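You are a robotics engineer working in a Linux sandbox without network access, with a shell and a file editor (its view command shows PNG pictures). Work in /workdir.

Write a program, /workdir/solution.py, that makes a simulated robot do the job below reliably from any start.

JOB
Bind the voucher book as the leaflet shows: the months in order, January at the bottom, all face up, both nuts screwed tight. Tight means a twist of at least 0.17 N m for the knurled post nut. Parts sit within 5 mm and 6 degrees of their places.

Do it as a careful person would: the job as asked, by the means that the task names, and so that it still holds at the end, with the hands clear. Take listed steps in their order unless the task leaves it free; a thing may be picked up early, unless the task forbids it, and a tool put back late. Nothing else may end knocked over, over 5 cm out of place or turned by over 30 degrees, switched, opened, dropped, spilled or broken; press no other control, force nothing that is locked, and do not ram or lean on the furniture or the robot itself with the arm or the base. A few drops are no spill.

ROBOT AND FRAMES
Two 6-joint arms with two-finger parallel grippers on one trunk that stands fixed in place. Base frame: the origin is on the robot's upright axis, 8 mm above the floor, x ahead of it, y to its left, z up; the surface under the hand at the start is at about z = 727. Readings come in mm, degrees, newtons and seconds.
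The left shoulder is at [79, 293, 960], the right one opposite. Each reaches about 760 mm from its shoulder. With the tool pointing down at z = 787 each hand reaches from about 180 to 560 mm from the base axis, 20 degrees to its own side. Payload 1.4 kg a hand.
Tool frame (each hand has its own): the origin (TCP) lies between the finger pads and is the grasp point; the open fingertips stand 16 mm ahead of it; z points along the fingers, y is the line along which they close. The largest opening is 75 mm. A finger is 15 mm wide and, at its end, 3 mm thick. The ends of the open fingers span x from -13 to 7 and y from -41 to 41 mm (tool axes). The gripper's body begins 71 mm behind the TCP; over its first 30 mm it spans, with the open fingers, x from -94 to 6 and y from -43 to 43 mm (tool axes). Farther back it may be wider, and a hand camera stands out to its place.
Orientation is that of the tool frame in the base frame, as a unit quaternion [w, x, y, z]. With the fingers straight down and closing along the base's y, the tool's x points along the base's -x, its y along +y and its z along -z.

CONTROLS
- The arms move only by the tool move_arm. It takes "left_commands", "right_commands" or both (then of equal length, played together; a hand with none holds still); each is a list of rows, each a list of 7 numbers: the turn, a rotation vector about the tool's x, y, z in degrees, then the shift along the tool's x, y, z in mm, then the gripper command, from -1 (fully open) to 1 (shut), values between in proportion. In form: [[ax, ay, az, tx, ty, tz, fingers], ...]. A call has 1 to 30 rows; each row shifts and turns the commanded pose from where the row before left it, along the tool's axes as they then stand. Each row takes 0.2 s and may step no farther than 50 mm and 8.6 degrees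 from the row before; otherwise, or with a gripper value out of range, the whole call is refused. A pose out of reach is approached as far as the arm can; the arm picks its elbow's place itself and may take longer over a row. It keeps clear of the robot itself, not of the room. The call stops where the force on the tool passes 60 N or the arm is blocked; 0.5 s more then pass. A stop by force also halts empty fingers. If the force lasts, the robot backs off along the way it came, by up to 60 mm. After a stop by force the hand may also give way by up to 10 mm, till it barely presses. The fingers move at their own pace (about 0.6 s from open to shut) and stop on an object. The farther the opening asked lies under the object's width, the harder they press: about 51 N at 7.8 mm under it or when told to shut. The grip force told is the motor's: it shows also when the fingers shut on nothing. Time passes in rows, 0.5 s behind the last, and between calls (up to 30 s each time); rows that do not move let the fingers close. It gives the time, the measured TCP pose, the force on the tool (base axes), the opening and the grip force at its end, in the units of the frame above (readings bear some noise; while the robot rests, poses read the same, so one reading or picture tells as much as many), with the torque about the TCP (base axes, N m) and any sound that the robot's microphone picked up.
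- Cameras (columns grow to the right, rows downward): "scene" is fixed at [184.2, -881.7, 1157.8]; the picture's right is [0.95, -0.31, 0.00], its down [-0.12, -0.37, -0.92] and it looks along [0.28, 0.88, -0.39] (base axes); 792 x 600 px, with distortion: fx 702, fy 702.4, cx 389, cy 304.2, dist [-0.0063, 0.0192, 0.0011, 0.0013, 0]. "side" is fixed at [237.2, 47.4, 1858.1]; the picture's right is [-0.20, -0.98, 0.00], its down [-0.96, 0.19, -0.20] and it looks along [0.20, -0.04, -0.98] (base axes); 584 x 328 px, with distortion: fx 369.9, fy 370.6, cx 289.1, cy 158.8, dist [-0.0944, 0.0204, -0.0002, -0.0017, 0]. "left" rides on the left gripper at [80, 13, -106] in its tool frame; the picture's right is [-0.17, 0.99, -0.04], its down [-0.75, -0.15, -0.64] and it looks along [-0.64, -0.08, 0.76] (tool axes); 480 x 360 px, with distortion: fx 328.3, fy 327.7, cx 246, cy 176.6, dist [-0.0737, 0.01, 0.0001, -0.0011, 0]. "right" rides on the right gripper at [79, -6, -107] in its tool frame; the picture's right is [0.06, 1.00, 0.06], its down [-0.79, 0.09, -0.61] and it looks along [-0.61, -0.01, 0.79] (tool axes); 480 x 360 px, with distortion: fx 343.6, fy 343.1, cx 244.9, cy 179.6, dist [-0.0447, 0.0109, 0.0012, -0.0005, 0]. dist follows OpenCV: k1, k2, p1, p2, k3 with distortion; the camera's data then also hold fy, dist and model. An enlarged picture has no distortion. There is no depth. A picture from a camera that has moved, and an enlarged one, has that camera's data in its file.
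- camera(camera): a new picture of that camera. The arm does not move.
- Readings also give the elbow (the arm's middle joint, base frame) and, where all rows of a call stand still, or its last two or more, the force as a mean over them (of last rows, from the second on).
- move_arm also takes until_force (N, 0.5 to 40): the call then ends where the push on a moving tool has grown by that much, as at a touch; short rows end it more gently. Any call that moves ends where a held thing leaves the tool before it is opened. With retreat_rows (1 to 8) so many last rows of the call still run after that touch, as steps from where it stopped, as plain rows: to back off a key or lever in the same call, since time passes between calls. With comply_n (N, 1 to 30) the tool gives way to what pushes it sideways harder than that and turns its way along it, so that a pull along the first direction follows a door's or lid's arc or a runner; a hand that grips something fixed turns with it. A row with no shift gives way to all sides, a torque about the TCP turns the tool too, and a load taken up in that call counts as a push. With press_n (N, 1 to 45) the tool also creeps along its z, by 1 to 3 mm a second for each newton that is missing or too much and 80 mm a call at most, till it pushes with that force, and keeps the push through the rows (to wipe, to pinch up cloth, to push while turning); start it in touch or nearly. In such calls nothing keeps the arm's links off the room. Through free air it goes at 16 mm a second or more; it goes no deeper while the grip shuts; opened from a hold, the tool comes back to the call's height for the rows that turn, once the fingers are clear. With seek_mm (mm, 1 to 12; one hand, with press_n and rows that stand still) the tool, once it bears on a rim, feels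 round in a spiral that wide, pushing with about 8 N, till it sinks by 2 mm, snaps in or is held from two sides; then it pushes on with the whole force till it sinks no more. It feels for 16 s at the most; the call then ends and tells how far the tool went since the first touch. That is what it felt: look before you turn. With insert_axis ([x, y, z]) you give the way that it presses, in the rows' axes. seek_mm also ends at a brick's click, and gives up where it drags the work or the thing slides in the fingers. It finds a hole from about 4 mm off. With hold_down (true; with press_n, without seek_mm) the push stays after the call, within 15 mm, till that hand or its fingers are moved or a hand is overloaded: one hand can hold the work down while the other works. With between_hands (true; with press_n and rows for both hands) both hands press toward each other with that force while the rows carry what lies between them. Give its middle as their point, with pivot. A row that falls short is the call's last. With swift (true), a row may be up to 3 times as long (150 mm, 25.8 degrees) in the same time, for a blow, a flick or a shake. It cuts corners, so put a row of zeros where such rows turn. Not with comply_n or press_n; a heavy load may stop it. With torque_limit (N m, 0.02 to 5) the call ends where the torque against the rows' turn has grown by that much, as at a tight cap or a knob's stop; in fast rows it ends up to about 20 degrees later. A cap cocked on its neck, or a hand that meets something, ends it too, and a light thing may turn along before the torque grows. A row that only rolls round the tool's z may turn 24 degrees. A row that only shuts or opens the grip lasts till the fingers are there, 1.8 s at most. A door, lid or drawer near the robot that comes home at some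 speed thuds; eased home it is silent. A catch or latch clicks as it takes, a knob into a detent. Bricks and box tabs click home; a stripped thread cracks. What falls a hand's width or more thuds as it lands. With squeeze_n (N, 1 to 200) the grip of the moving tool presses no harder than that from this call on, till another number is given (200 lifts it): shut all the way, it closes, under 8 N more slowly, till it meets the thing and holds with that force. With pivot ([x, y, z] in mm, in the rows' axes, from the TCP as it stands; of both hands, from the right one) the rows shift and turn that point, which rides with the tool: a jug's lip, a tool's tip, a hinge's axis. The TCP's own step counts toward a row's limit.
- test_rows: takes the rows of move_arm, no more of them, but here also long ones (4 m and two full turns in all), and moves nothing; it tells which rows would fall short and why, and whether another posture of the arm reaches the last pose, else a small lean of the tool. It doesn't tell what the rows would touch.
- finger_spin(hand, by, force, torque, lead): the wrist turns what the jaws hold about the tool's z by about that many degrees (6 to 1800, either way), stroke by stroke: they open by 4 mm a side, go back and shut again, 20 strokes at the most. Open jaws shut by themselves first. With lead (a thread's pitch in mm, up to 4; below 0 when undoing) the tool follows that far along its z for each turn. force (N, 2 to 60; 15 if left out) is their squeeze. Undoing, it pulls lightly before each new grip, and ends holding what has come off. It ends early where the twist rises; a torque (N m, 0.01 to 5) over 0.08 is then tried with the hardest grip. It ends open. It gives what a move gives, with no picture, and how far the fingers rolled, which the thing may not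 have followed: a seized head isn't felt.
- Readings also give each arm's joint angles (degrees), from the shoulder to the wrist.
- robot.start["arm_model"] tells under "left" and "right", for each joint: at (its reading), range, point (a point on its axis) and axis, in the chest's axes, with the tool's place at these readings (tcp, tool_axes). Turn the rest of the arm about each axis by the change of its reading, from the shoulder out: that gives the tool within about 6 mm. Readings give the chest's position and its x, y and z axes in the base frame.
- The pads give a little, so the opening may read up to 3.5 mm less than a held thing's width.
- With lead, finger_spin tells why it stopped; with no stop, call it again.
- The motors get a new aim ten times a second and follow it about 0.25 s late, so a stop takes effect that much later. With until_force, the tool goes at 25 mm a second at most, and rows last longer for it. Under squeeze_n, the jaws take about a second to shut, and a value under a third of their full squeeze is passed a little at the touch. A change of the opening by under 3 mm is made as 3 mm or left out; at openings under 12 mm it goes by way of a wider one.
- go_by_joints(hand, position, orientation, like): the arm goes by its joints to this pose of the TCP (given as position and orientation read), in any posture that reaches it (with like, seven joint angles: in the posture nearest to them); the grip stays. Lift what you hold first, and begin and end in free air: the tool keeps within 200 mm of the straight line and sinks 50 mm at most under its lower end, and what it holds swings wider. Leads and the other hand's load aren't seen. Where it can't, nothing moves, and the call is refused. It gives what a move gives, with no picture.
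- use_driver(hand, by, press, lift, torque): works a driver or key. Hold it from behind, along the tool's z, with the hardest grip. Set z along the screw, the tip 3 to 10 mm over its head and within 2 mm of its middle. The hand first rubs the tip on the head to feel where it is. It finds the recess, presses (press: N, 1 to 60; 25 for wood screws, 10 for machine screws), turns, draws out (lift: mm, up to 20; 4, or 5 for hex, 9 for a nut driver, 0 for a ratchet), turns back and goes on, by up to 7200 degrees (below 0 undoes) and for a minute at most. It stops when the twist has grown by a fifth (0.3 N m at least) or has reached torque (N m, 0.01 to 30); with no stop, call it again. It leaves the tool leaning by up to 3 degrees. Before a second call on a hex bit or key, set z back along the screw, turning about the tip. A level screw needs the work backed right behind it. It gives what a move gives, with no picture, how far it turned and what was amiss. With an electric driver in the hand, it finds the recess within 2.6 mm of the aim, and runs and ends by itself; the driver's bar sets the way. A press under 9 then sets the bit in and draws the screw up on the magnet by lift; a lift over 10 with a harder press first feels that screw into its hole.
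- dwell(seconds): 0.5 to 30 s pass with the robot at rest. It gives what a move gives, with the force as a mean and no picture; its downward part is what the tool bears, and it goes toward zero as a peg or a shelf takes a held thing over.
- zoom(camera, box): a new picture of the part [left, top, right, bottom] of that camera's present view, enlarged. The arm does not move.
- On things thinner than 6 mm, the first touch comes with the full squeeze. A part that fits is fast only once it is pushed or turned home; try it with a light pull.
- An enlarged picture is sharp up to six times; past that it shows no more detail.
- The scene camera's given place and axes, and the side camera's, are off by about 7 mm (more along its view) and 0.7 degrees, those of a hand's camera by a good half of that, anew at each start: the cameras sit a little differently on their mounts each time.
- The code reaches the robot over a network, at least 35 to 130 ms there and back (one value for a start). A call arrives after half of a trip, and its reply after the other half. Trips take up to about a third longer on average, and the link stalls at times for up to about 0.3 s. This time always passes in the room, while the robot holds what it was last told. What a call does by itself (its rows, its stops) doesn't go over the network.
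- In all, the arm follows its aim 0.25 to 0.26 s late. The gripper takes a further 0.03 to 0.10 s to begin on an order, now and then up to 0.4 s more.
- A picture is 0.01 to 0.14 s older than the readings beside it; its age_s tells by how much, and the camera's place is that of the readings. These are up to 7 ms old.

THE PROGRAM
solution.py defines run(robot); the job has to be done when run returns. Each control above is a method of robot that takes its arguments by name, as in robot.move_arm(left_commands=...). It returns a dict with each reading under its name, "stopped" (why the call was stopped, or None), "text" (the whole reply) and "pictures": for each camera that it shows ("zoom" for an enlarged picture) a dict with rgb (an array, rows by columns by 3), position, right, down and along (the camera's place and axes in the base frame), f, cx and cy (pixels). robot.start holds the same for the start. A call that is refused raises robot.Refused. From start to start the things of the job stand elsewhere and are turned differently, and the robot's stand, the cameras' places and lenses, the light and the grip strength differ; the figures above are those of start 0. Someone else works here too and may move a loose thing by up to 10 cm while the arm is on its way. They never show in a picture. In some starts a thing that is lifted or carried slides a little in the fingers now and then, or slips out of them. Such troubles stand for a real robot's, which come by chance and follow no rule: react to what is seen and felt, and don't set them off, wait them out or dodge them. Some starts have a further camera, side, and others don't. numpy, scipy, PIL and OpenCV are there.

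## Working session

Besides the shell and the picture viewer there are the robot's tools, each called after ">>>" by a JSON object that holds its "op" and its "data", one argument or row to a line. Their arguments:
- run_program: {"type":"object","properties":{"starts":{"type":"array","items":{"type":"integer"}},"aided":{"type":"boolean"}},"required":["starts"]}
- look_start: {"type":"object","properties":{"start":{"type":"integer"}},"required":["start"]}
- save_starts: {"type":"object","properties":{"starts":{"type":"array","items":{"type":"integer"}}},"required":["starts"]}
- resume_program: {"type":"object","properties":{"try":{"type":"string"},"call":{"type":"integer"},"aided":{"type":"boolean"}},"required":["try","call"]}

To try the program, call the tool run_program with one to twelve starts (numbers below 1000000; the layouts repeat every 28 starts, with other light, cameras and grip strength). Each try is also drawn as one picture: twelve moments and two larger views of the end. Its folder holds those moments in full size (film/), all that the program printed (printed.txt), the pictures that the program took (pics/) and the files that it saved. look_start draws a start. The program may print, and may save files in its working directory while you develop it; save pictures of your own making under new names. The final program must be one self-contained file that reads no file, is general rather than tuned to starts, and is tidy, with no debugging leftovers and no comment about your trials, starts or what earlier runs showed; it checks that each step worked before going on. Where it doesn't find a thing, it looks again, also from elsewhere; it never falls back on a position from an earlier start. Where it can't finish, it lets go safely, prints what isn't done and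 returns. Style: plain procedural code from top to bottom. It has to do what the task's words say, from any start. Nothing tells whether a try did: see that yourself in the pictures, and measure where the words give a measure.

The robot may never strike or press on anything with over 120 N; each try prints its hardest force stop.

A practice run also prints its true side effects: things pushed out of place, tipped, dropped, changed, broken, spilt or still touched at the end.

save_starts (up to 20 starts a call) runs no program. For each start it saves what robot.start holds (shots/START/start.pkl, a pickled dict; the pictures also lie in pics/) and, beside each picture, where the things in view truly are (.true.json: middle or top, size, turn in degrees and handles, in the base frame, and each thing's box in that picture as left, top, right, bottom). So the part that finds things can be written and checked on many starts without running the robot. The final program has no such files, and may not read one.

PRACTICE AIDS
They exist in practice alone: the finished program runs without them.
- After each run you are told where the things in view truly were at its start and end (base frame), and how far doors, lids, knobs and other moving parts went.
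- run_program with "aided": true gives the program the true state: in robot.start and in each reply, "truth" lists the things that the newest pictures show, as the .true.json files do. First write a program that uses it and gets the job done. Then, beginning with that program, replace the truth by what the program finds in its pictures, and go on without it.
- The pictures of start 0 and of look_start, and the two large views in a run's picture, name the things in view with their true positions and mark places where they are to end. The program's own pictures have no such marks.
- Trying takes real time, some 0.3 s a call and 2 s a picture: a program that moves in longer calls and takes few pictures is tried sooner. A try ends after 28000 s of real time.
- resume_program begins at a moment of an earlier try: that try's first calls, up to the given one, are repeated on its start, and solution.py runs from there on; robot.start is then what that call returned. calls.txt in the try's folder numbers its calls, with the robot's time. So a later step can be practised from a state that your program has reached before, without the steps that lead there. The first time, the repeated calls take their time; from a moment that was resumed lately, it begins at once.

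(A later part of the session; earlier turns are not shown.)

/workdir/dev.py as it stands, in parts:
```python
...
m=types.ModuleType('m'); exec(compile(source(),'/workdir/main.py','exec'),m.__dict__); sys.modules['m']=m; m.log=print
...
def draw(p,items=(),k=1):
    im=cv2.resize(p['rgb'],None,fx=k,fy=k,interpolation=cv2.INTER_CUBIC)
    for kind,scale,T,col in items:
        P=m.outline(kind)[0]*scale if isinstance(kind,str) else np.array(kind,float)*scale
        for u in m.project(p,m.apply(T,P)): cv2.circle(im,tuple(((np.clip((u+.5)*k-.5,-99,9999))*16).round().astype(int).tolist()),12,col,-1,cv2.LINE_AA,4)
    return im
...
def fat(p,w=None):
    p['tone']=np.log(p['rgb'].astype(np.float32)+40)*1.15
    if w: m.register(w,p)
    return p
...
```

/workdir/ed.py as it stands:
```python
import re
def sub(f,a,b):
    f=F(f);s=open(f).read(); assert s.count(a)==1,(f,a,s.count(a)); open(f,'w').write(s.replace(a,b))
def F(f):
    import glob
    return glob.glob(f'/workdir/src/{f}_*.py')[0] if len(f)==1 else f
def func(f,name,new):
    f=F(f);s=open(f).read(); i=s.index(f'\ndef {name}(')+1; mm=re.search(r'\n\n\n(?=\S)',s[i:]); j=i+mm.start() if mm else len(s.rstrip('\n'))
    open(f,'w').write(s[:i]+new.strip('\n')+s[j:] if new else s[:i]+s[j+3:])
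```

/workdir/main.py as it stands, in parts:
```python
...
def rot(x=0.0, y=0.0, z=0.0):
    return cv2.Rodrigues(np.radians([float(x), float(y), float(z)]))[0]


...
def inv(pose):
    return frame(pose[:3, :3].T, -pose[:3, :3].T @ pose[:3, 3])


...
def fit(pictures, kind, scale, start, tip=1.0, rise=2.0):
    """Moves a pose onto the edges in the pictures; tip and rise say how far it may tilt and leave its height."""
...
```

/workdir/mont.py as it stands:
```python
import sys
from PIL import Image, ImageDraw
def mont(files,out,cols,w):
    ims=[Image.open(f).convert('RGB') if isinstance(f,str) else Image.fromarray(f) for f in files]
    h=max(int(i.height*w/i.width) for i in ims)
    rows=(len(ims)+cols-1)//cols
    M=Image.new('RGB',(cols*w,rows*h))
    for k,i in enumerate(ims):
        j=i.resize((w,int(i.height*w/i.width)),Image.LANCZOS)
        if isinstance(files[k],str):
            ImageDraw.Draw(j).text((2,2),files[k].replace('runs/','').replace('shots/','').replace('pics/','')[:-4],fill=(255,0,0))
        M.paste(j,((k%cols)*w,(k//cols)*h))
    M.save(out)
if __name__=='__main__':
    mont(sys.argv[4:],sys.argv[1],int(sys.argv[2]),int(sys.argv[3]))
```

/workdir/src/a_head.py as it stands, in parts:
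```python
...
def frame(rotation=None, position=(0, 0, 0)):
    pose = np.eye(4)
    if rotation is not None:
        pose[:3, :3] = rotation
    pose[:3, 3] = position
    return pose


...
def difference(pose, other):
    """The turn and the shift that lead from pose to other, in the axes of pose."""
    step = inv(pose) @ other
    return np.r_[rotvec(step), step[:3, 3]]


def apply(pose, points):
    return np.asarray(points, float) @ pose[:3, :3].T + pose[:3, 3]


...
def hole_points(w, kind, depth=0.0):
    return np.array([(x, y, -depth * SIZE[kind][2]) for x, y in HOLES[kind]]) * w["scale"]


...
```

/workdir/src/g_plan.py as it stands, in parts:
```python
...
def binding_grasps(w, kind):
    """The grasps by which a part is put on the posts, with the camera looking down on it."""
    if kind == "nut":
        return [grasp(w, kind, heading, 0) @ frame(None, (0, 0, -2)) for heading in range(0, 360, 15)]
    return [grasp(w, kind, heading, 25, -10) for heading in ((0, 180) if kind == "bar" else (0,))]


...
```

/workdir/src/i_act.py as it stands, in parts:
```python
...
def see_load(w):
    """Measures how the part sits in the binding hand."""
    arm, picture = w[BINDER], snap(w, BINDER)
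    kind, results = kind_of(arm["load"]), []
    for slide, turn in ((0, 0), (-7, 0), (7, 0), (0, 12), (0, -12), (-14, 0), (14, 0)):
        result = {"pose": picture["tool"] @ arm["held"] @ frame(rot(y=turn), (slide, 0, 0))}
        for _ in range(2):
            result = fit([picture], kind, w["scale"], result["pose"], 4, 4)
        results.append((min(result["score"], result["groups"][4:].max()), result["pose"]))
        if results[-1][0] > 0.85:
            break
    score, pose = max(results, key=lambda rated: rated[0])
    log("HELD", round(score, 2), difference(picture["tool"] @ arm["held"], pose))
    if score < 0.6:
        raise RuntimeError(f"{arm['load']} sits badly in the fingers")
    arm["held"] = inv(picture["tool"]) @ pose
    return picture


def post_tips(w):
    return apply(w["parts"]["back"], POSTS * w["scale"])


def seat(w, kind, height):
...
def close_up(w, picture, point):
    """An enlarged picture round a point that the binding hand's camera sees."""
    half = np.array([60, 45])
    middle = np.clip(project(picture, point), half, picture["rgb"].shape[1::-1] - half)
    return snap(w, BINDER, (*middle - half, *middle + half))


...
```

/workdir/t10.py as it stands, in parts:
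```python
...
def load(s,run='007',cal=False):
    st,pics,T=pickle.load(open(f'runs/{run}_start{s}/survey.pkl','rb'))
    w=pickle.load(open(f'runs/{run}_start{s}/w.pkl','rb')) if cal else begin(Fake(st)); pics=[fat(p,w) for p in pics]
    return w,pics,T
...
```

```bash
cd /workdir && awk '/CK 883/{f=1} f' runs/054_start29/log.txt | grep -v "camera\|zoom" | cut -c1-190 | head -70
```

```text
CK 883 ('bar',) 2274
  #884 t=1464.5 move_arm l n=4  p=[521.7, 65.9, 805.2] F=[-3.5, 3.6, 0.4] M=[-0.05, 0.04, 0.01] gap=74.9 grip=0.0  
SEEN bar bar 0.75 [ 0.    2.31  0.66 -1.14  0.    0.52]
STEP bar bind left
  #886 t=1467.4 move_arm l n=2  p=[519.5, 69.8, 778.8] F=[-3.7, 2.4, -0.3] M=[-0.01, 0.01, -0.05] gap=29.6 grip=0.0  
  #887 t=1468.2 move_arm l n=1  p=[521.4, 68.0, 764.7] F=[-1.0, 1.3, 1.4] M=[0.03, 0.04, -0.01] gap=29.6 grip=0.2  
  #888 t=1469.5 move_arm l n=3  p=[522.5, 68.4, 748.2] F=[-5.3, 4.3, 1.2] M=[0.0, 0.0, -0.01] gap=29.6 grip=0.0  
STRADDLE [1.52 0.65 0.58]
  #889 t=1471.3 move_arm l n=3 {'squeeze_n': 30} p=[522.3, 69.1, 747.9] F=[-0.43, -0.36, 2.71] M=[-0.22, 0.16, 0.02] gap=14.4 grip=25.7  
GRIP bar left 15.1 25.7 [1.33 1.31 0.33] 0.42
  #890 t=1472.5 move_arm l n=3  p=[521.6, 68.1, 776.9] F=[2.3, -3.0, -1.9] M=[0.0, -0.06, 0.03] gap=14.4 grip=25.8  
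  #891 t=1476.0 move_arm l n=14  p=[329.2, -34.2, 889.0] F=[-2.8, 5.6, -0.2] M=[-0.02, -0.02, -0.02] gap=14.4 grip=25.6  
HELD 0.85 [-0.   -4.78 -0.07  0.71 -0.03 -5.29]
  #893 t=1478.5 move_arm l n=6  p=[271.9, 21.8, 879.2] F=[0.6, -3.7, -1.1] M=[0.0, 0.02, 0.03] gap=14.4 grip=25.0  
HELD 0.68 [ 0.01  4.21 -0.66  1.36 -0.26  1.17]
TIPS [-0.32  0.64 -0.48  0.96] [0.81 0.75] 79.8
  #897 t=1480.4 move_arm l n=3  p=[300.9, -1.4, 877.2] F=[-1.7, 3.9, 0.0] M=[0.02, -0.02, -0.02] gap=14.4 grip=26.5  
  #898 t=1481.3 move_arm l n=1  p=[299.8, -0.0, 874.6] F=[-1.0, 1.6, -0.4] M=[-0.01, -0.01, 0.0] gap=14.4 grip=25.8  
  #899 t=1482.1 move_arm l n=1  p=[299.6, 0.8, 871.9] F=[-1.9, 4.8, -0.8] M=[0.05, -0.01, 0.02] gap=14.4 grip=26.1  
OVER [0.3  0.54 3.68 0.09 0.67 3.24]
  #900 t=1486.3 move_arm l n=18  p=[299.8, 1.3, 864.3] F=[0.2, -0.6, -0.9] M=[0.04, -0.02, -0.02] gap=14.4 grip=26.0  
HELD 0.82 [-0.    0.64  0.19 -0.13  0.03  2.19]
DOWN [-0.02  1.56 -1.71  0.47  1.26 -2.41]
  #902 t=1490.9 move_arm l n=18  p=[299.8, 1.1, 853.3] F=[-1.1, -1.0, 0.6] M=[0.0, 0.0, 0.0] gap=14.4 grip=25.7  
HELD 0.84 [-0.05 -5.02  0.41 -0.    0.34  4.7 ]
DEEP [ -0.49   0.71 -11.78   0.65   0.36  -5.14]
  #904 t=1492.8 move_arm l n=5  p=[299.9, 0.6, 874.3] F=[-0.3, -0.7, -1.7] M=[0.0, -0.07, -0.02] gap=14.4 grip=25.5  
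  #905 t=1494.2 move_arm l n=3  p=[268.3, 19.3, 869.3] F=[1.3, -2.0, -0.9] M=[-0.02, 0.05, 0.05] gap=14.4 grip=25.6  
HELD 0.8 [-0.07  5.37 -0.59 -0.49 -0.45 -5.69]
TIPS [0.16 0.16 0.16 0.32] [0.81 0.71] 79.9
  #909 t=1496.2 move_arm l n=3  p=[301.0, -0.2, 876.3] F=[-1.5, 3.1, -0.7] M=[-0.04, -0.07, -0.02] gap=14.4 grip=26.3  
  #910 t=1497.0 move_arm l n=1  p=[300.7, -1.0, 873.1] F=[-1.5, 3.2, -0.5] M=[0.0, -0.01, -0.02] gap=14.4 grip=25.6  
  #911 t=1497.9 move_arm l n=1  p=[300.2, 0.2, 870.7] F=[-0.7, 3.0, 0.0] M=[0.0, -0.03, 0.0] gap=14.4 grip=26.2  
OVER [ 0.44 -0.13  3.37  0.3  -0.05  3.28]
  #912 t=1502.1 move_arm l n=18  p=[299.8, 1.2, 862.0] F=[0.5, 0.5, -0.2] M=[0.02, 0.01, 0.03] gap=14.4 grip=26.6  
HELD 0.85 [-0.   -0.26  0.91 -0.04  0.8  -0.07]
DOWN [-0.22  1.13 -5.51  1.19  0.28 -5.28]
  #914 t=1506.5 move_arm l n=18  p=[298.2, 1.3, 853.6] F=[-0.9, 2.1, 0.5] M=[0.06, 0.03, 0.01] gap=14.4 grip=25.9  
HELD 0.84 [ 0.04 -4.51 -0.39  0.34 -0.39  6.23]
DEEP [ -1.98   0.28 -10.4   -1.54   0.28  -4.47]
  #916 t=1508.6 move_arm l n=5  p=[297.8, 1.7, 873.1] F=[0.3, -0.3, -1.2] M=[-0.02, 0.04, 0.02] gap=14.4 grip=25.8  
  #917 t=1509.9 move_arm l n=3  p=[268.8, 19.7, 869.9] F=[1.6, -2.6, -1.4] M=[-0.02, 0.03, 0.03] gap=14.4 grip=25.8  
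HELD 0.88 [-0.    4.04 -0.43 -0.89 -0.34 -6.61]
TIPS [-0.    0.8   0.16  0.32] [0.81 0.71] 80.3
  #921 t=1511.5 move_arm l n=3  p=[300.5, 0.3, 877.6] F=[-1.4, 2.9, -0.8] M=[-0.01, -0.04, 0.01] gap=14.4 grip=26.1  
  #922 t=1512.3 move_arm l n=1  p=[300.6, 1.1, 875.0] F=[0.1, -1.1, 0.8] M=[0.03, 0.01, -0.06] gap=14.4 grip=26.1  
  #923 t=1513.2 move_arm l n=1  p=[299.9, 1.1, 872.2] F=[-0.1, -0.1, 0.4] M=[0.02, 0.0, 0.0] gap=14.4 grip=25.6  
OVER [0.5  0.09 4.06 0.2  0.27 3.77]
  #924 t=1517.4 move_arm l n=18  p=[299.3, 0.8, 862.1] F=[-0.1, 1.2, -0.4] M=[-0.04, 0.03, -0.01] gap=14.4 grip=25.8  
HELD 0.88 [-0.08 -1.25  0.62  0.04  0.51  2.66]
DOWN [-0.83  0.02 -4.35  0.43 -0.7  -2.75]
  #926 t=1521.9 move_arm l n=18  p=[298.3, 1.6, 851.6] F=[0.1, -0.7, 1.1] M=[0.04, 0.0, -0.05] gap=14.4 grip=26.2  
HELD 0.85 [ 0.01 -5.98 -0.16 -0.13 -0.15  5.48]
DEEP [ -1.75   0.12 -12.41  -1.1    0.27  -3.99]
  #928 t=1523.9 move_arm l n=5  p=[298.7, 1.2, 872.9] F=[1.7, -3.8, -0.5] M=[-0.01, 0.03, 0.01] gap=14.4 grip=25.8  
  #929 t=1525.2 move_arm l n=3  p=[268.4, 19.2, 867.2] F=[0.2, -2.3, -0.6] M=[-0.01, 0.04, 0.02] gap=14.4 grip=26.3  
HELD 0.81 [-0.08  6.95 -0.69 -0.76 -0.4  -8.48]
TIPS [-0.48  0.48 -0.    0.48] [0.8  0.71] 79.7
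  #933 t=1527.0 move_arm l n=3  p=[301.3, 0.6, 877.7] F=[-1.9, 2.6, 0.1] M=[-0.02, -0.02, -0.04] gap=14.4 grip=25.7  
  #934 t=1527.8 move_arm l n=1  p=[300.1, 1.5, 874.5] F=[0.2, -0.7, 0.2] M=[0.01, -0.01, -0.01] gap=14.4 grip=25.6  
  #935 t=1528.6 move_arm l n=1  p=[299.5, 1.9, 871.5] F=[0.5, -1.5, 0.5] M=[0.04, -0.03, 0.03] gap=14.4 grip=25.7  
OVER [-0.32  0.63  3.38 -0.2   0.56  3.42]
  #936 t=1532.8 move_arm l n=18  p=[299.2, 1.1, 862.0] F=[-0.5, 2.2, -0.6] M=[-0.03, -0.04, -0.03] gap=14.4 grip=26.1  
HELD 0.88 [-0.11 -1.75  0.96 -0.17  0.6   3.05]
DOWN [-0.88  0.   -4.27  0.63 -0.84 -1.83]
  #938 t=1537.4 move_arm l n=18  p=[297.8, 1.6, 850.2] F=[-0.6, 2.0, 0.2] M=[0.0, 0.02, 0.0] gap=14.4 grip=25.7  
HELD 0.91 [-0.01 -5.29 -0.31  0.46 -0.24  6.68]
DEEP [ -1.96  -0.65 -11.11  -1.76  -0.38  -3.96]
  #940 t=1539.2 move_arm l n=5  p=[298.0, 1.7, 871.2] F=[0.2, -0.1, -0.7] M=[-0.05, 0.02, -0.02] gap=14.4 grip=25.9  
  #941 t=1540.2 move_arm l n=2  p=[297.9, 2.7, 901.4] F=[0.5, -0.8, -1.7] M=[-0.01, 0.01, 0.0] gap=14.4 grip=26.1  
```

```bash
cd /workdir && cat > t60.py <<'F'
from dev import *
d='runs/054_start29/'
w=pickle.load(open(d+'ck883.pkl','rb'))
P=lambda n: fat(pickle.load(open(d+f'p/{n}.pkl','rb')),w)
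g=m.binding_grasps(w,'bar');print(len(g),[m.difference(np.eye(4),x).round(1) for x in g])
p=P(894)
best=max((m.fit([p],'bar',w['scale'],p['tool']@m.inv(x),4,4) for x in g),key=lambda r:r['score'])
held=m.inv(p['tool'])@best['pose'];print('cam in bar',(m.inv(best['pose'])@p['camera'])[:3,3],'tcp',m.inv(held)[:3,3])
ims=[]
for n in (892,894,901,903,906,913,915,918,925,927):
    p=P(n);o=[]
    for lin in (0,1,2):
        q=dict(p)
        if lin==1: q['tone']=p['rgb'].astype(np.float32)/100
        if lin==2: q['tone']=(p['rgb'].astype(np.float32)/255)**2.2*4
        r={'pose':p['tool']@held}
        for _ in range(4): r=m.fit([q],'bar',w['scale'],r['pose'],4,4)
        o+=[round(r['score'],2),m.difference(p['tool']@held,r['pose'])[[1,3,5]].round(1)]
        if lin==0 and n in(894,903): ims.append(draw(p,[('bar',w['scale'],r['pose'],(255,0,0))],2))
    print(n,*o)
cv2.imwrite('v/a.jpg',np.hstack(ims)[...,::-1])
F
python t60.py
```

```text
2 [array([175.7,   0. ,  39. , -14.6,   0. ,   8.8]), array([  -0. , -155. ,   -0. ,   14.6,   -0. ,    8.8])]
cam in bar [-25.72   1.03 150.85] tcp [11.81  0.45 12.31]
892 0.86 [-6.2 -1.8 -2.1] 0.88 [-6.3 -1.7 -1.5] 0.91 [-6.4 -1.6 -1. ]
894 0.72 [0.4 0.1 0.1] 0.89 [-4.4 -1.2 -0.9] 0.9 [-5.8 -1.3 -1.1]
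901 0.73 [-0.1 -0.8  2.6] 0.92 [-3.3 -0.9  1. ] 0.85 [-5.9 -1.3  0.2]
903 0.84 [2.4 0.4 2.2] 0.79 [-2.3 -0.6  1.2] 0.76 [-4.8 -1.4 -1.4]
906 0.8 [-1.3 -0.7  0.2] 0.85 [-2.9 -0.9 -0.4] 0.84 [-5.3 -1.2 -1. ]
913 0.85 [-1.2 -0.7  0.4] 0.92 [-1.9 -0.8  0.1] 0.81 [-6.5 -1.2  1.6]
915 0.71 [ 0.8 -0.1  1.3] 0.81 [-1.5 -0.7 -0. ] 0.74 [-4.1 -1.1 -1.2]
918 0.88 [-1.7 -0.8 -0.1] 0.87 [-3.1 -0.9 -0.4] 0.84 [-5.3 -1.2 -1. ]
925 0.83 [-1.7 -1.   0.3] 0.88 [-4.1 -0.9  2.1] 0.8 [-6.5 -1.3  1.2]
927 0.83 [-0.9  0.2  4. ] 0.83 [-5.5 -1.1  2.5] 0.74 [-6.8 -1.7 -0.3]
```

View /workdir/v/a.jpg

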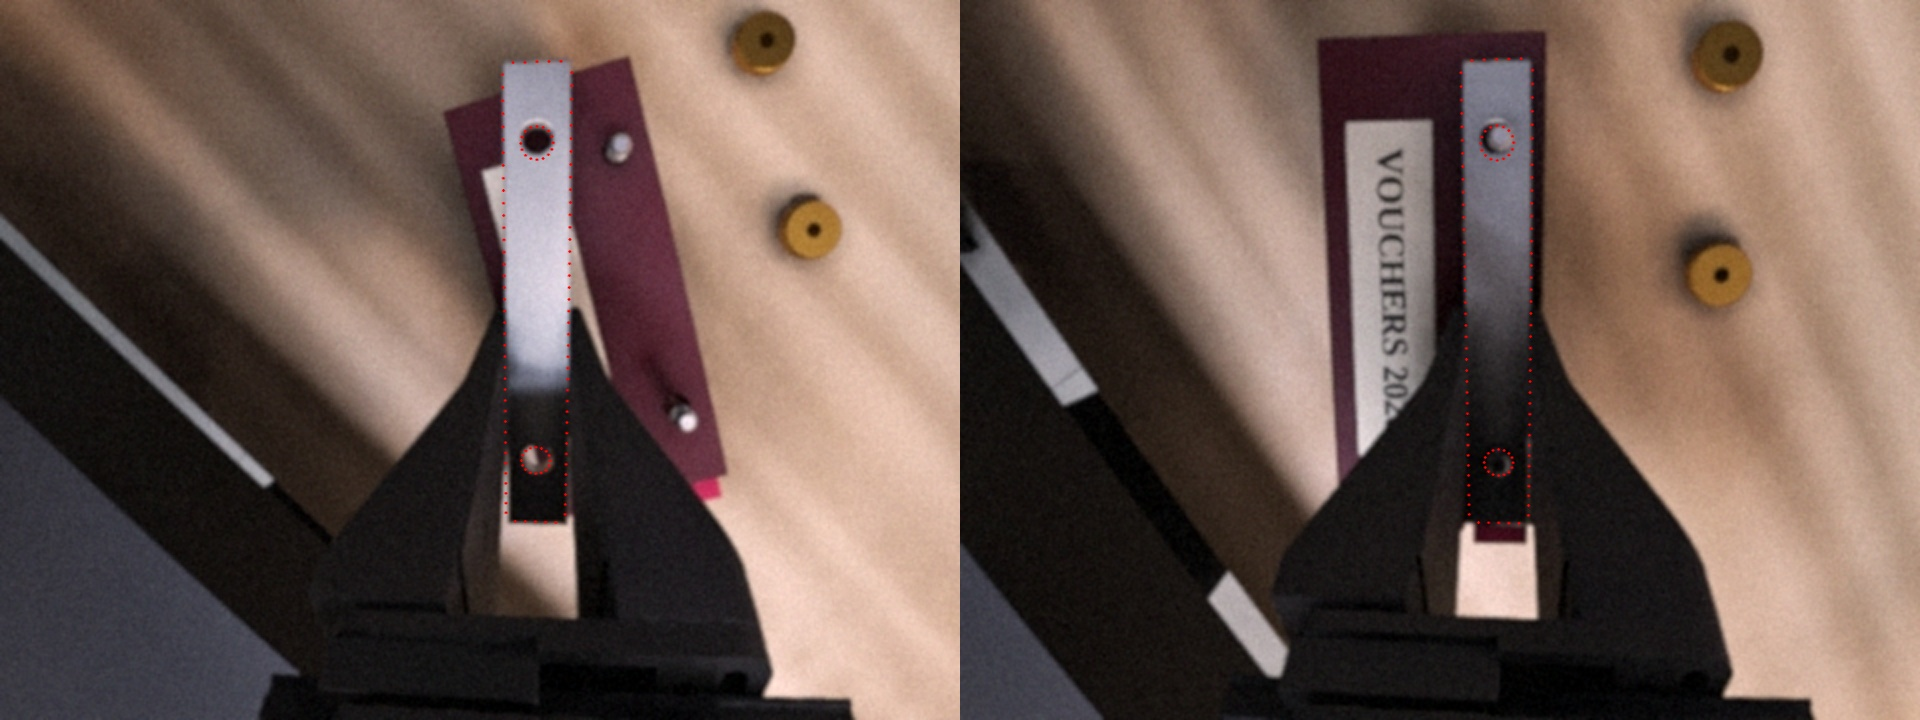

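```bash
cd /workdir && python - <<'F'
from ed import *
sub('src/i_act.py','''        raise RuntimeError(f"{arm['load']} sits badly in the fingers")
''','''        raise RuntimeError(f"{arm['load']} sits badly in the fingers")
    if kind == "bar":
        # The bar is too narrow for its slope to show in a plain picture.
        ends = [close_up(w, picture, end) for end in apply(pose, 1.1 * hole_points(w, kind))]
        for _ in range(2):
            result = fit(ends, kind, w["scale"], pose, 4, 4)
            pose = result["pose"] if result["score"] > 0.6 else pose
        log("HELD CLOSE", round(result["score"], 2), difference(picture["tool"] @ arm["held"], pose), result["groups"])
''')
F
./R 054_start29 883 bar
```

```text
(no output)
```

>>> {"op": "resume_program", "data": {
  "try": "054_start29",
  "call": 883
}}

```text
refused: try: one of 053_start29, 054_start66, 054_start60, 054_start59, 054_start73, 054_start63, 054_start67, 054_start71, 054_start69, 054_start68, 054_start62, 054_start75
```

```bash
cd /workdir && grep -n "CK.*bar\|CK.*cover\|CK.*first" runs/053_start29/log.txt; for r in runs/054_start*; do echo $r $(awk '/STEP bar bind/{f=1} /first nut/{f=0} f&&/^DOWN/{n++} END{print n}' $r/log.txt); done
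```

```text
1014:CK 722 ('cover',) 1779
1035:CK 740 ('cover',) 1804
1057:CK 755 ('cover',) 1822
1099:CK 782 ('bar',) 1874
1121:CK 801 ('bar',) 1902
1137:CK 812 ('bar',) 1921
1191:CK 846 ('bar',) 2114
1197:CK 849 ('first nut',) 2121
1476:CK 1043 ('first nut',) 7174
runs/054_start29 15
runs/054_start59 2
runs/054_start60
runs/054_start62 1
runs/054_start63 1
runs/054_start66
runs/054_start67 1
runs/054_start68 1
runs/054_start69 2
runs/054_start71 1
runs/054_start73 1
runs/054_start75 3
```

```bash
cd /workdir && sed -n 1137,1197p runs/053_start29/log.txt | grep -v "#" ; ./R 053_start29 812 bar
```

```text
CK 812 ('bar',) 1921
SEEN bar bar 0.83 [-0.07  2.61  3.43 -0.58 -1.39  0.83]
STEP bar bind left
STRADDLE [0.3  2.04 1.19]
GRIP bar left 15.1 30.8 [-2.02  4.04  1.43] 0.42
HELD 0.74 [ 0.02  0.04 -0.2   3.17  0.01 -2.54]
HELD 0.81 [-0.05 -0.76  0.44 -0.29  0.31 -0.44]
TIPS [ 0.    1.12 -0.16  1.44] [0.8  0.77] 79.8
OVER [-0.01  0.7   2.95 -0.08  0.75  2.79]
HELD 0.83 [ 0.07  1.18 -0.5  -0.07 -0.34  2.57]
DOWN [ 0.38  0.41 -0.91 -0.36  0.88 -2.47]
HELD 0.83 [-0.01 -1.39 -0.55 -0.05 -0.43 -2.52]
TIPS [ 0.64 -0.16  0.32 -0.48] [0.8  0.75] 80.5
OVER [ 0.25 -0.03  3.81  0.06  0.08  3.48]
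HELD 0.86 [-0.   -0.08  0.53  0.17  0.43  1.86]
DOWN [ 0.    0.46 -3.38  0.93 -0.09 -3.01]
HELD 0.94 [ 0.   -2.32  0.46  0.04  0.34  1.46]
DEEP [ -0.59   1.24 -12.89   0.26   0.81  -9.74]
SEEN bar bar 0.77 [-0.01  1.32 -0.23  1.48 -0.47  8.03]
HEIGHTS [9.32 7.48]
CK 846 ('bar',) 2114
SEEN bar bar 0.88 [  0.01  -1.91   0.34  -1.94   0.77 -10.51]
HEIGHTS [-2.96 -2.13]
CK 849 ('first nut',) 2121
```

>>> {"op": "resume_program", "data": {
  "try": "053_start29",
  "call": 812
}}

```text
start 29: the program ran to its end; ended at 1694 s after 236 calls; force stops 0; side effects: none; picture: runs/055_start29/film.png
truly, at the start (base frame, mm): voucher book back middle [502.0, 35.0, 793.0], turned -94.0 degrees; january receipt bundle middle [533.0, -154.0, 738.0], turned -98.0 degrees; february receipt bundle middle [728.0, 327.0, 738.0], turned -80.0 degrees; march receipt bundle middle [355.0, -328.0, 738.0], turned -104.0 degrees; april receipt bundle middle [506.0, 204.0, 738.0], turned -95.0 degrees; may receipt bundle middle [681.0, -341.0, 738.0], turned -92.0 degrees; june receipt bundle middle [391.0, 409.0, 738.0], turned -82.0 degrees; july receipt bundle middle [364.0, -155.0, 738.0], turned -120.0 degrees; august receipt bundle middle [635.0, 264.0, 738.0], turned -88.0 degrees; september receipt bundle middle [387.0, 150.0, 738.0], turned -71.0 degrees; october receipt bundle middle [537.0, -350.0, 738.0], turned -118.0 degrees; november receipt bundle middle [572.0, 439.0, 738.0], turned -96.0 degrees; december receipt bundle middle [632.0, -151.0, 738.0], turned -73.0 degrees; voucher book cover middle [602.0, 45.0, 747.0], turned -97.0 degrees; clamp bar middle [663.0, 38.0, 749.0], turned -99.0 degrees; knurled post nut middle [426.0, 35.0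, 741.0], turned -114.0 degrees
truly, at the end (base frame, mm): voucher book back middle [297.0, 22.0, 793.0], turned -121.0 degrees; january receipt bundle middle [298.0, 21.0, 744.0], turned -121.0 degrees; february receipt bundle middle [300.0, 22.0, 752.0], turned -121.0 degrees; march receipt bundle middle [301.0, 19.0, 760.0], turned -121.0 degrees; april receipt bundle middle [299.0, 21.0, 767.0], turned -121.0 degrees; may receipt bundle middle [300.0, 23.0, 775.0], turned -122.0 degrees; june receipt bundle middle [301.0, 19.0, 782.0], turned -121.0 degrees; july receipt bundle middle [299.0, 22.0, 790.0], turned -121.0 degrees; august receipt bundle middle [301.0, 22.0, 797.0], turned -121.0 degrees; september receipt bundle middle [300.0, 19.0, 805.0], turned -121.0 degrees; october receipt bundle middle [299.0, 23.0, 812.0], turned -121.0 degrees; november receipt bundle middle [301.0, 22.0, 820.0], turned -121.0 degrees; december receipt bundle middle [301.0, 19.0, 828.0], turned -121.0 degrees; voucher book cover middle [298.0, 23.0, 833.0], turned -121.0 degrees; clamp bar middle [314.0, 15.0, 839.0], turned -121.0 degrees; knurled post nut middle [426.0, 35.0, 741.0], turned -114.0 degrees
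```

```bash
cd /workdir; grep -v "#" runs/055_start29/log.txt | cut -c1-150 | head -90
```

```text
CK 812 ('bar',) 1360
SEEN bar bar 0.82 [-0.05  1.71  3.5  -0.63 -1.61  0.91]
STEP bar bind left
STRADDLE [-0.17  0.92  0.67]
GRIP bar left 15.1 26.4 [0.04 2.45 1.02] 0.42
HELD 0.62 [ 0.03  0.64 -0.21  2.23 -0.26 -2.99]
HELD CLOSE 0.98 [ 0.08 -2.62  0.1   1.52  0.12 -3.36] [1.   0.99 1.   0.99 0.93 0.99]
HELD 0.81 [ 0.01  2.89  0.    0.67 -0.05  0.16]
HELD CLOSE 0.97 [ 0.05 -0.61  0.01 -0.11  0.06 -0.06] [1.   0.99 1.   0.99 0.87 0.99]
TIPS [ 0.    1.12 -0.16  1.28] [0.82 0.75] 79.9
OVER [-0.47  0.55  3.84 -0.24  0.42  4.06]
HELD 0.87 [ 0.07  1.35 -0.46  1.08 -0.41  3.9 ]
HELD CLOSE 0.95 [ 0.01  2.25 -0.35  0.64 -0.15  0.42] [1.   0.99 1.   1.   0.81 0.98]
DOWN [-0.55 -0.54 -2.2  -0.92 -0.22 -5.55]
HELD 0.85 [-0.01 -3.97  0.1   0.01 -0.1   5.97]
HELD CLOSE 0.9 [ 0.03 -7.06 -0.04 -0.58 -0.04  5.83] [1.   1.   1.   1.   1.   0.57]
DEEP [ -0.04  -0.77 -11.87   0.18  -0.27  -2.75]
HELD 0.83 [ 0.    6.18 -0.53 -0.45 -0.32 -6.95]
HELD CLOSE 0.98 [ 0.07  5.58  0.26 -0.3   0.23 -6.8 ] [1.   0.99 1.   0.99 0.93 0.99]
TIPS [0.8  0.64 0.48 0.32] [0.82 0.69] 80.5
OVER [0.44 0.06 3.07 0.37 0.1  3.23]
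HELD 0.87 [ 0.    3.25 -0.47  0.21 -0.56  1.36]
HELD CLOSE 0.99 [ 0.    0.04 -0.27 -0.42 -0.22  0.77] [1.   1.   1.   1.   1.   0.98]
DOWN [-0.01  0.74 -5.47 -0.24  0.88 -5.28]
HELD 0.87 [-0.02 -2.24  0.18  1.26  0.06  7.69]
HELD CLOSE 0.89 [ 0.   -6.65  0.4   0.09  0.32  7.52] [1.   1.   1.   1.   0.99 0.55]
DEEP [ -0.6   -0.29 -10.04   0.25  -0.2   -1.23]
HELD 0.72 [-0.01 -2.28 -0.38 -0.23 -0.35  0.81]
HELD CLOSE 0.99 [ 0.09  6.51 -0.3  -0.59 -0.27 -8.07] [1.   0.99 1.   0.99 0.99 0.99]
TIPS [-0.32 -0.   -0.32 -0.  ] [0.78 0.75] 80.0
OVER [0.14 0.14 3.57 0.06 0.19 3.64]
HELD 0.84 [-0.   -0.34  0.29  0.09  0.06  3.49]
HELD CLOSE 0.99 [-0.06 -7.06  0.24 -1.98  0.18  2.86] [1.   0.99 1.   1.   0.99 0.98]
DOWN [ 0.83  0.46 -6.56  1.45  0.76  2.87]
HELD 0.72 [ 0.08  2.39 -0.74  0.47 -0.58 -2.36]
HELD CLOSE 0.99 [ 0.1   6.51 -0.4   1.44 -0.37 -3.08] [1.   0.99 0.99 0.99 0.99 0.99]
TIPS [0.16 0.8  0.48 0.8 ] [0.79 0.71] 79.8
OVER [-0.12  0.72  4.28 -0.2   0.77  4.12]
HELD 0.81 [-0.01 -1.27 -0.02  0.02 -0.07  4.19]
HELD CLOSE 0.93 [-0.04 -9.55  0.35 -2.58  0.36  4.45] [1.   0.99 1.   1.   0.8  0.91]
DOWN [ 0.42  0.19 -7.92  1.52  0.8   4.89]
BOOK 0.99 [-0.09 -0.44  0.01  0.93 -0.21 -3.55]
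CK 896 ('bar',) 1593
SEEN bar bar 0.76 [ 0.    2.56 -0.42  2.11  0.74  0.75]
SEEN second nut nut 0.57 [  0.     0.     0.    27.61 -10.62  92.75]
SEEN first nut nut 0.84 [-0.   -0.   -0.    0.17  2.33 -3.74]
STEP bar bind left
STRADDLE [0.99 1.23 1.86]
GRIP bar left 15.1 26.8 [1.45 2.61 2.2 ] 0.42
HELD 0.81 [-0.   -3.98 -0.75  0.86 -0.11 -5.42]
HELD CLOSE 0.99 [-0.04 -6.99 -0.26  0.09  0.22 -4.98] [1.   0.97 1.   0.99 0.99 0.99]
HELD 0.74 [ 0.09  0.68 -0.53 -0.16 -0.42 -0.33]
HELD CLOSE 0.99 [ 0.18 -0.63 -0.06  0.02  0.06 -0.02] [1.   0.98 1.   0.99 0.99 0.99]
TIPS [0.16 0.96 0.32 1.12] [0.81 0.76] 79.8
OVER [-0.37  1.93  2.33 -0.07  1.76  2.16]
HELD 0.9 [-0.05 -2.7   0.36  1.19  0.    5.99]
HELD CLOSE 0.87 [  0.03 -10.42   0.07  -1.24  -0.02   7.59] [1.   0.99 1.   1.   0.93 0.54]
DOWN [-0.18  0.06 -2.77  0.76  0.99 11.15]
HELD 0.8 [-0.05 11.93 -0.48  0.15 -0.48 -8.4 ]
HELD CLOSE 0.99 [ 0.04 10.66 -0.06 -0.15 -0.09 -8.35] [0.98 0.99 0.99 0.99 1.   0.99]
TIPS [1.12 0.96 1.12 0.48] [0.78 0.69] 80.4
OVER [0.8  0.2  4.42 0.42 0.42 4.23]
HELD 0.87 [ 0.02 -3.38 -0.12  1.36 -0.16  8.07]
HELD CLOSE 0.84 [ 0.01 -7.64  0.11  0.2   0.13  8.78] [0.99 0.99 1.   1.   0.99 0.33]
DOWN [-1.17 -0.43 -2.12 -0.32 -0.13  8.16]
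HELD 0.84 [ 0.06  0.74 -0.56 -1.75 -0.52 -4.09]
HELD CLOSE 0.99 [ 0.1   7.1   0.09 -1.54  0.06 -8.55] [0.99 0.99 0.99 0.99 0.99 0.99]
TIPS [0.16 0.16 0.16 0.16] [0.8  0.72] 80.0
OVER [-0.71 -0.43  4.39 -0.87 -0.33  4.49]
HELD 0.92 [ 0.   -3.87 -0.33  1.35 -0.34  8.12]
HELD CLOSE 0.87 [-0.05 -8.63  0.12  0.03  0.09  9.42] [1.   0.99 1.   1.   1.   0.46]
DOWN [-1.03 -0.79 -2.61 -0.35 -0.12  9.25]
HELD 0.82 [-0.06  4.93 -0.46 -1.4  -0.58 -6.63]
HELD CLOSE 0.99 [ 0.04  8.02 -0.28 -1.52 -0.27 -9.04] [0.99 0.99 0.99 0.99 1.   0.99]
TIPS [ 0.16  0.64 -0.16  0.48] [0.78 0.69] 80.3
OVER [0.47 0.87 3.94 0.11 1.08 3.81]
HELD 0.89 [-0.   -1.09  0.02  2.02 -0.1   7.56]
HELD CLOSE 0.87 [ -0.02 -10.14   0.1   -0.72   0.15   9.5 ] [1.   0.99 1.   1.   0.99 0.49]
DOWN [-1.52 -1.19 -3.68 -0.32 -0.51  9.8 ]
BOOK 0.99 [-0.31 -0.59  0.45  1.78 -1.18 -4.22]
CK 973 ('bar',) 1757
SEEN bar edge 0.93 [-0.    0.    1.51  1.8  17.82  6.76]
SEEN bar edge 0.93 [ 0.    0.   -0.56  0.16 -0.55  0.69]
SEEN bar edge 0.88 [ 0.   -0.    0.42 -0.12 -0.22 -1.02]
SEEN first nut nut 0.88 [ 0.    0.    0.   -0.15 -0.37  0.22]
SEEN second nut nut 0.65 [  0.    -0.     0.   -28.38  16.22 -94.26]
STEP bar push left
CK 998 ('bar',) 1801
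SEEN bar bar 0.89 [  0.01   0.45   0.23   1.85 -27.9   -0.91]
SEEN second nut nut 0.77 [ 0.    0.    0.   -2.89 -1.1  -1.03]
```

```bash
cd /workdir && grep -v "#" runs/055_start29/log.txt | cut -c1-150 | tail -n +91; grep "zoom\|camera\|DOWN\|DEEP" runs/055_start29/log.txt | cut -c1-50 | head -62 | tr '\n' ' ' | sed 's/{[^#D]*//g'; cat P
```

```text
SEEN first nut nut 0.86 [ 0.    0.    0.   -1.88 -0.49 -1.15]
STEP bar carry right
STRADDLE [-0.17  0.36  4.52]
GRIP bar right 15.1 26.5 [0.93 0.08 4.6 ] -0.68
CK 1013 ('bar',) 1827
SEEN bar bar 0.79 [ 0.    6.88 -0.29 -0.84 -1.02  2.84]
SEEN first nut nut 0.67 [0.   0.   0.   2.01 0.7  1.64]
STEP bar bind left
STRADDLE [ 0.4   0.05 -0.6 ]
GRIP bar left 15.1 26.6 [ 0.49 -0.46 -1.85] 0.42
HELD 0.9 [-0.   -6.69 -0.19 -3.22 -0.16 -2.28]
HELD CLOSE 0.98 [-0.06 -5.56 -0.2  -3.19 -0.19 -2.36] [0.99 0.99 0.92 0.99 0.99 0.99]
HELD 0.97 [-0.   -1.59  0.08  0.1   0.01  0.87]
HELD CLOSE 0.99 [-0.06 -0.49  0.02  0.01 -0.09  0.33] [0.99 0.99 0.98 1.   0.99 0.99]
TIPS [-0.64 -1.12 -0.48 -0.64] [0.75 0.68] 79.5
OVER [-0.7  -0.36  4.45 -0.66 -0.39  4.44]
HELD 0.99 [ 0.   -3.22 -0.18 -0.2   0.36  1.72]
HELD CLOSE 0.99 [ 0.02 -1.3  -0.15 -0.27  0.28  1.02] [0.99 1.   1.   1.   0.99 0.99]
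DOWN [ 0.6  -0.01 -4.23  0.72 -0.06 -2.52]
HELD 0.91 [ 0.   -2.28  0.09  0.19  0.06  1.69]
HELD CLOSE 0.94 [ 0.03 -0.29  0.27 -0.06 -0.17 -0.03] [1.   1.   1.   1.   0.74 1.  ]
DEEP [ -0.68   0.73 -14.4   -0.43   0.58 -13.64]
SEEN bar bar 0.93 [ 0.   -1.57  0.08 -0.53  1.25  2.95]
HEIGHTS [1.99 4.18]
CK 1048 end 1883
  #814 camera #822 camera #823 zoom #824 zoom #826 camera #827 zoom #828 zoom #829 zoom #830 zoom #835 camera #836 zoom #837 zoom DOWN [-0.55 -0.54 -2.2  -0.92 -0.22 -5.55]   #839 camera #840 zoom #841 zoom DEEP [ -0.04  -0.77 -11.87   0.18  -0.27  -2.75]   #844 camera #845 zoom #846 zoom #847 zoom #848 zoom #853 camera #854 zoom #855 zoom DOWN [-0.01  0.74 -5.47 -0.24  0.88 -5.28]   #857 camera #858 zoom #859 zoom DEEP [ -0.6   -0.29 -10.04   0.25  -0.2   -1.23]   #862 camera #863 zoom #864 zoom #865 zoom #866 zoom #871 camera #872 zoom #873 zoom DOWN [ 0.83  0.46 -6.56  1.45  0.76  2.87]   #876 camera #877 zoom #878 zoom #879 zoom #880 zoom #885 camera #886 zoom #887 zoom DOWN [ 0.42  0.19 -7.92  1.52  0.8   4.89]   #896 camera #898 camera #907 camera #908 zoom #909 zoom #911 camera #912 zoom #913 zoom #914 zoom #915 zoom #920 camera #921 zoom #922 zoom DOWN [-0.18  0.06 -2.77  0.76  0.99 11.15] #!/usr/bin/env python
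import sys; sys.path.insert(0,'/workdir')
import glob,pickle,cv2,os
from mont import mont
d=sorted(glob.glob('/workdir/runs/'+sys.argv[1]))[-1];ns=[]
for a in sys.argv[2].split(','):
    a=a.split('-');ns+=range(int(a[0]),int(a[-1])+1)
ims=[]
for n in ns:
    if os.path.exists(f'{d}/p/{n}.pkl'):
        im=pickle.load(open(f'{d}/p/{n}.pkl','rb'))['rgb'].copy();cv2.putText(im,str(n),(5,25),0,.9,(255,0,0),2);ims.append(im)
mont(ims,'/workdir/v/a.jpg',int(sys.argv[3]) if len(sys.argv)>3 else 5,int(sys.argv[4]) if len(sys.argv)>4 else 300)
```

```bash
cd /workdir && ./P 055_start29 827,828,836,837,840,841,858,859,872,873,921,922 6 320
```

```text
(no output)
```

View /workdir/v/a.jpg

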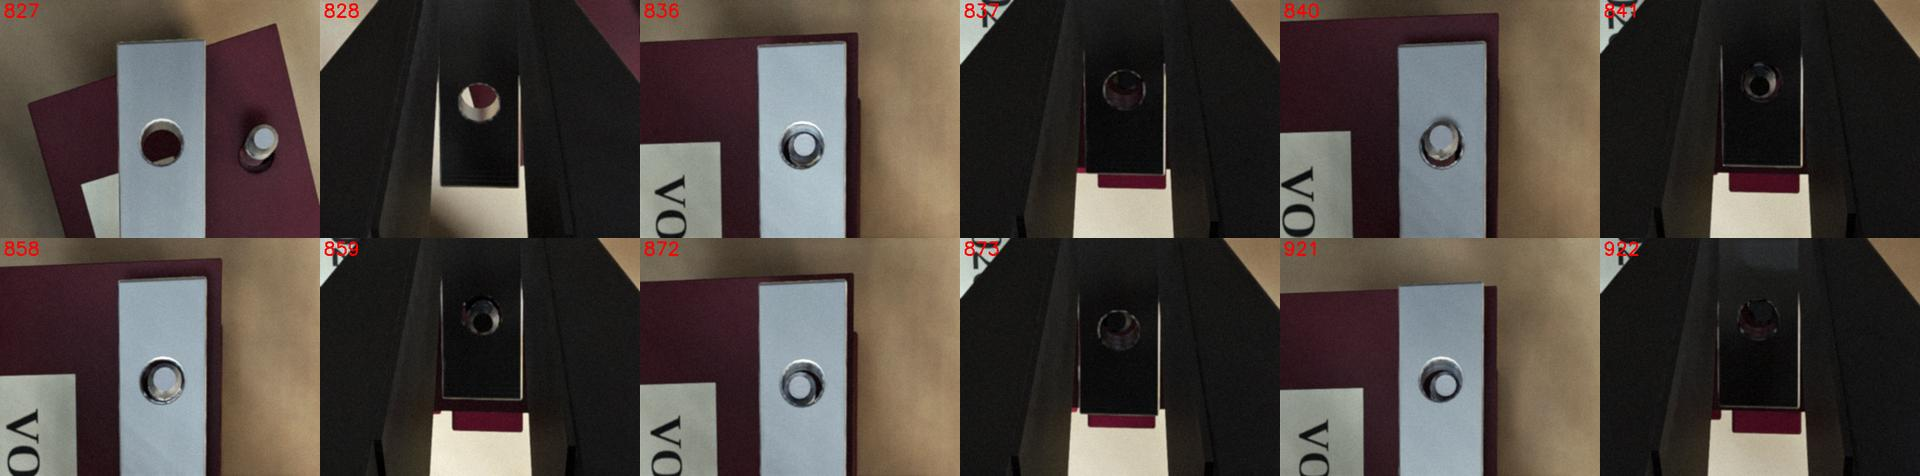

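```bash
cd /workdir && cat > t61.py <<'F'
from dev import *
d='runs/055_start29/'
w=pickle.load(open(d+'ck812.pkl','rb'));s=w['scale']
P=lambda n: fat(pickle.load(open(d+f'p/{n}.pkl','rb')),w)
L=open(d+'log.txt').read().split('\n');tr=[]
for i,l in enumerate(L):
    if l.startswith('HELD CLOSE'):
        n=int(L[i-1].split()[0][1:])-2; tr.append((n,L[i+1][:4]))
g=m.binding_grasps(w,'bar');held=m.inv(g[1])
def close(ends,pose):
    for _ in range(2): r=m.fit(ends,'bar',s,pose,4,4);pose=r['pose']
    return r
for n,tag in tr:
    p=P(n);ends=[P(n+1),P(n+2)];old=p['tool']@held
    r={'pose':old}
    for _ in range(2): r=m.fit([p],'bar',s,r['pose'],4,4)
    piv=m.frame(None,m.apply(m.inv(held),(0,0,12)))
    starts=[old,r['pose']]+[old@piv@m.frame(m.rot(y=t))@m.inv(piv) for t in (-6,6,-12,12)]
    R=[close(ends,x) for x in starts]
    print(n,tag,*[f"| {x['score']:.2f} {x['groups'][4:].min():.2f} {m.difference(old,x['pose'])[[1,5]].round(1)}" for x in R])
    if tag not in('DOWN','DEEP'): held=m.inv(p['tool'])@max(R,key=lambda r:r['score'])['pose']
F
python t61.py
```

```text
822   #8 | 0.98 0.93 [-2.6 -3.4] | 0.98 0.93 [-2.6 -3.4] | 0.98 0.93 [-2.6 -3.4] | 0.98 0.93 [-2.6 -3.4] | 0.98 0.93 [-2.6 -3.4] | 0.98 0.93 [-2.6 -3.3]
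826   #8 | 0.97 0.87 [-0.6 -0.1] | 0.97 0.87 [-0.6 -0.1] | 0.97 0.87 [-0.6 -0.1] | 0.97 0.87 [-0.6 -0.1] | 0.97 0.87 [-0.6 -0.1] | 0.97 0.87 [-0.6 -0.1]
835 DOWN | 0.95 0.81 [2.2 0.4] | 0.96 0.87 [2.4 0.5] | 0.96 0.87 [2.3 0.5] | 0.96 0.87 [2.3 0.5] | 0.95 0.81 [2.2 0.4] | 0.96 0.87 [2.4 0.5]
839 DEEP | 0.98 0.93 [1.2 0.2] | 0.98 0.92 [1.1 0.1] | 0.98 0.92 [1.1 0.1] | 0.98 0.92 [1.1 0.1] | 0.89 0.56 [-5.1  6.1] | 0.98 0.92 [1.1 0.1]
844   #8 | 0.98 0.93 [ 0.8 -0.5] | 0.98 0.93 [ 0.8 -0.5] | 0.98 0.93 [ 0.8 -0.5] | 0.98 0.93 [ 0.8 -0.5] | 0.98 0.93 [ 0.8 -0.5] | 0.98 0.93 [ 0.8 -0.5]
853 DOWN | 0.99 0.98 [0.  0.8] | 0.99 0.98 [0.  0.8] | 0.98 0.93 [-8.6  4.3] | 0.99 0.98 [0.  0.8] | 0.98 0.93 [-8.6  4.3] | 0.99 0.98 [0.  0.8]
857 DEEP | 0.97 0.86 [-0.1  1.3] | 0.96 0.86 [0.5 0.9] | 0.96 0.86 [0.5 0.9] | 0.96 0.86 [0.5 0.9] | 0.98 0.92 [-0.2  1.2] | 0.98 0.92 [-0.2  1.2]
862   #8 | 0.99 0.99 [-0.   0.2] | 0.99 0.99 [-0.2  0.2] | 0.99 0.99 [-0.2  0.2] | 0.99 0.99 [-0.2  0.1] | 0.99 0.99 [-0.1  0.2] | 0.99 0.99 [-0.3  0.2]
871 DOWN | 0.99 0.98 [-7.   2.9] | 0.99 0.98 [-7.   2.9] | 0.99 0.98 [-7.   2.9] | 0.98 0.93 [1.4 0.7] | 0.99 0.98 [-7.   2.9] | 0.98 0.93 [1.4 0.7]
876   #8 | 0.99 0.99 [-0.5  0. ] | 0.99 0.99 [-0.5  0. ] | 0.99 0.99 [-0.5  0. ] | 0.99 0.99 [-0.5  0. ] | 0.99 0.99 [-0.5  0. ] | 0.99 0.99 [-0.6 -0.1]
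885 DOWN | 0.99 0.97 [1.9 0.8] | 0.93 0.80 [-9.6  4.5] | 0.87 0.59 [-5.   3.8] | 0.99 0.97 [1.9 0.8] | 0.96 0.91 [-9.9  4.6] | 0.99 0.97 [1.9 0.8]
907   #9 | 0.99 0.99 [-3.9 -1.1] | 0.99 0.99 [-3.9 -1.1] | 0.99 0.99 [-3.9 -1.1] | 0.99 0.99 [-3.9 -1.1] | 0.99 0.99 [-3.9 -1.1] | 0.99 0.99 [-3.9 -1.1]
911   #9 | 0.99 0.99 [-0.6 -0. ] | 0.99 0.99 [-0.6 -0. ] | 0.99 0.99 [-0.6 -0. ] | 0.99 0.99 [-0.6 -0. ] | 0.99 0.99 [-0.6 -0. ] | 0.99 0.99 [-0.6 -0. ]
920 DOWN | 0.96 0.84 [-0.1  0.1] | 0.96 0.84 [-0.1  0.1] | 0.96 0.84 [-0.1  0.1] | 0.96 0.84 [-0.1  0.1] | 0.81 0.93 [-16.2   9.1] | 0.96 0.84 [-0.1  0.1]
925   #9 | 0.99 0.99 [ 0.3 -0.6] | 0.99 0.99 [ 0.3 -0.6] | 0.99 0.99 [ 0.3 -0.6] | 0.99 0.99 [ 0.3 -0.6] | 0.99 0.99 [ 0.3 -0.6] | 0.99 0.99 [ 0.3 -0.6]
934 DOWN | 0.99 0.99 [0.2 0.3] | 0.99 0.99 [0.7 0.1] | 0.99 0.99 [-0.2  0.5] | 0.99 0.99 [0.7 0.1] | 0.99 0.99 [-0.2  0.4] | 0.99 0.99 [0.2 0.3]
939   #9 | 0.99 0.99 [-0.5  0.1] | 0.99 0.99 [-0.5  0.1] | 0.99 0.99 [-0.5  0.1] | 0.98 0.93 [-0.5  0.1] | 0.99 0.99 [-0.5  0.1] | 0.99 0.99 [-0.5  0.1]
948 DOWN | 0.97 0.91 [1.5 0.1] | 0.97 0.91 [1.2 0. ] | 0.97 0.91 [1.5 0.1] | 0.97 0.91 [1.2 0. ] | 0.97 0.91 [ 1.5 -0.1] | 0.97 0.91 [1.3 0.1]
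953   #9 | 0.99 0.99 [-0.6  0.3] | 0.99 0.99 [-0.6  0.3] | 0.99 0.99 [-0.6  0.3] | 0.99 0.99 [-0.6  0.3] | 0.99 0.99 [-0.6  0.3] | 0.99 0.99 [-0.6  0.3]
962 DOWN | 0.96 0.92 [ 2.3 -0.4] | 0.96 0.92 [ 2.3 -0.4] | 0.96 0.92 [ 2.3 -0.4] | 0.96 0.92 [ 2.3 -0.4] | 0.76 0.65 [-24.4  13.4] | 0.96 0.92 [ 2.3 -0.4]
1025   #1 | 0.98 0.99 [13.9  2.4] | 0.98 0.99 [13.9  2.4] | 0.98 0.99 [13.9  2.4] | 0.98 0.99 [13.9  2.4] | 0.98 0.99 [13.9  2.4] | 0.98 0.99 [13.9  2.4]
1029   #1 | 0.99 0.99 [0.7 0.4] | 0.99 0.99 [0.7 0.4] | 0.99 0.99 [0.7 0.4] | 0.99 0.99 [0.7 0.4] | 0.99 0.99 [0.7 0.4] | 0.99 0.99 [0.7 0.4]
1038 DOWN | 0.99 0.99 [1.4 1. ] | 0.99 0.99 [1.4 1. ] | 0.99 0.99 [1.4 1.1] | 0.99 0.99 [1.4 1. ] | 0.99 0.99 [1.4 1.1] | 0.99 0.99 [1.3 1. ]
1042 DEEP | 0.92 0.68 [1.8 1.2] | 0.92 0.68 [1.6 1. ] | 0.92 0.68 [1.6 1. ] | 0.92 0.68 [1.7 1.2] | 0.95 0.81 [1.9 1.4] | 0.78 0.51 [ 9.6 -4.8]
```

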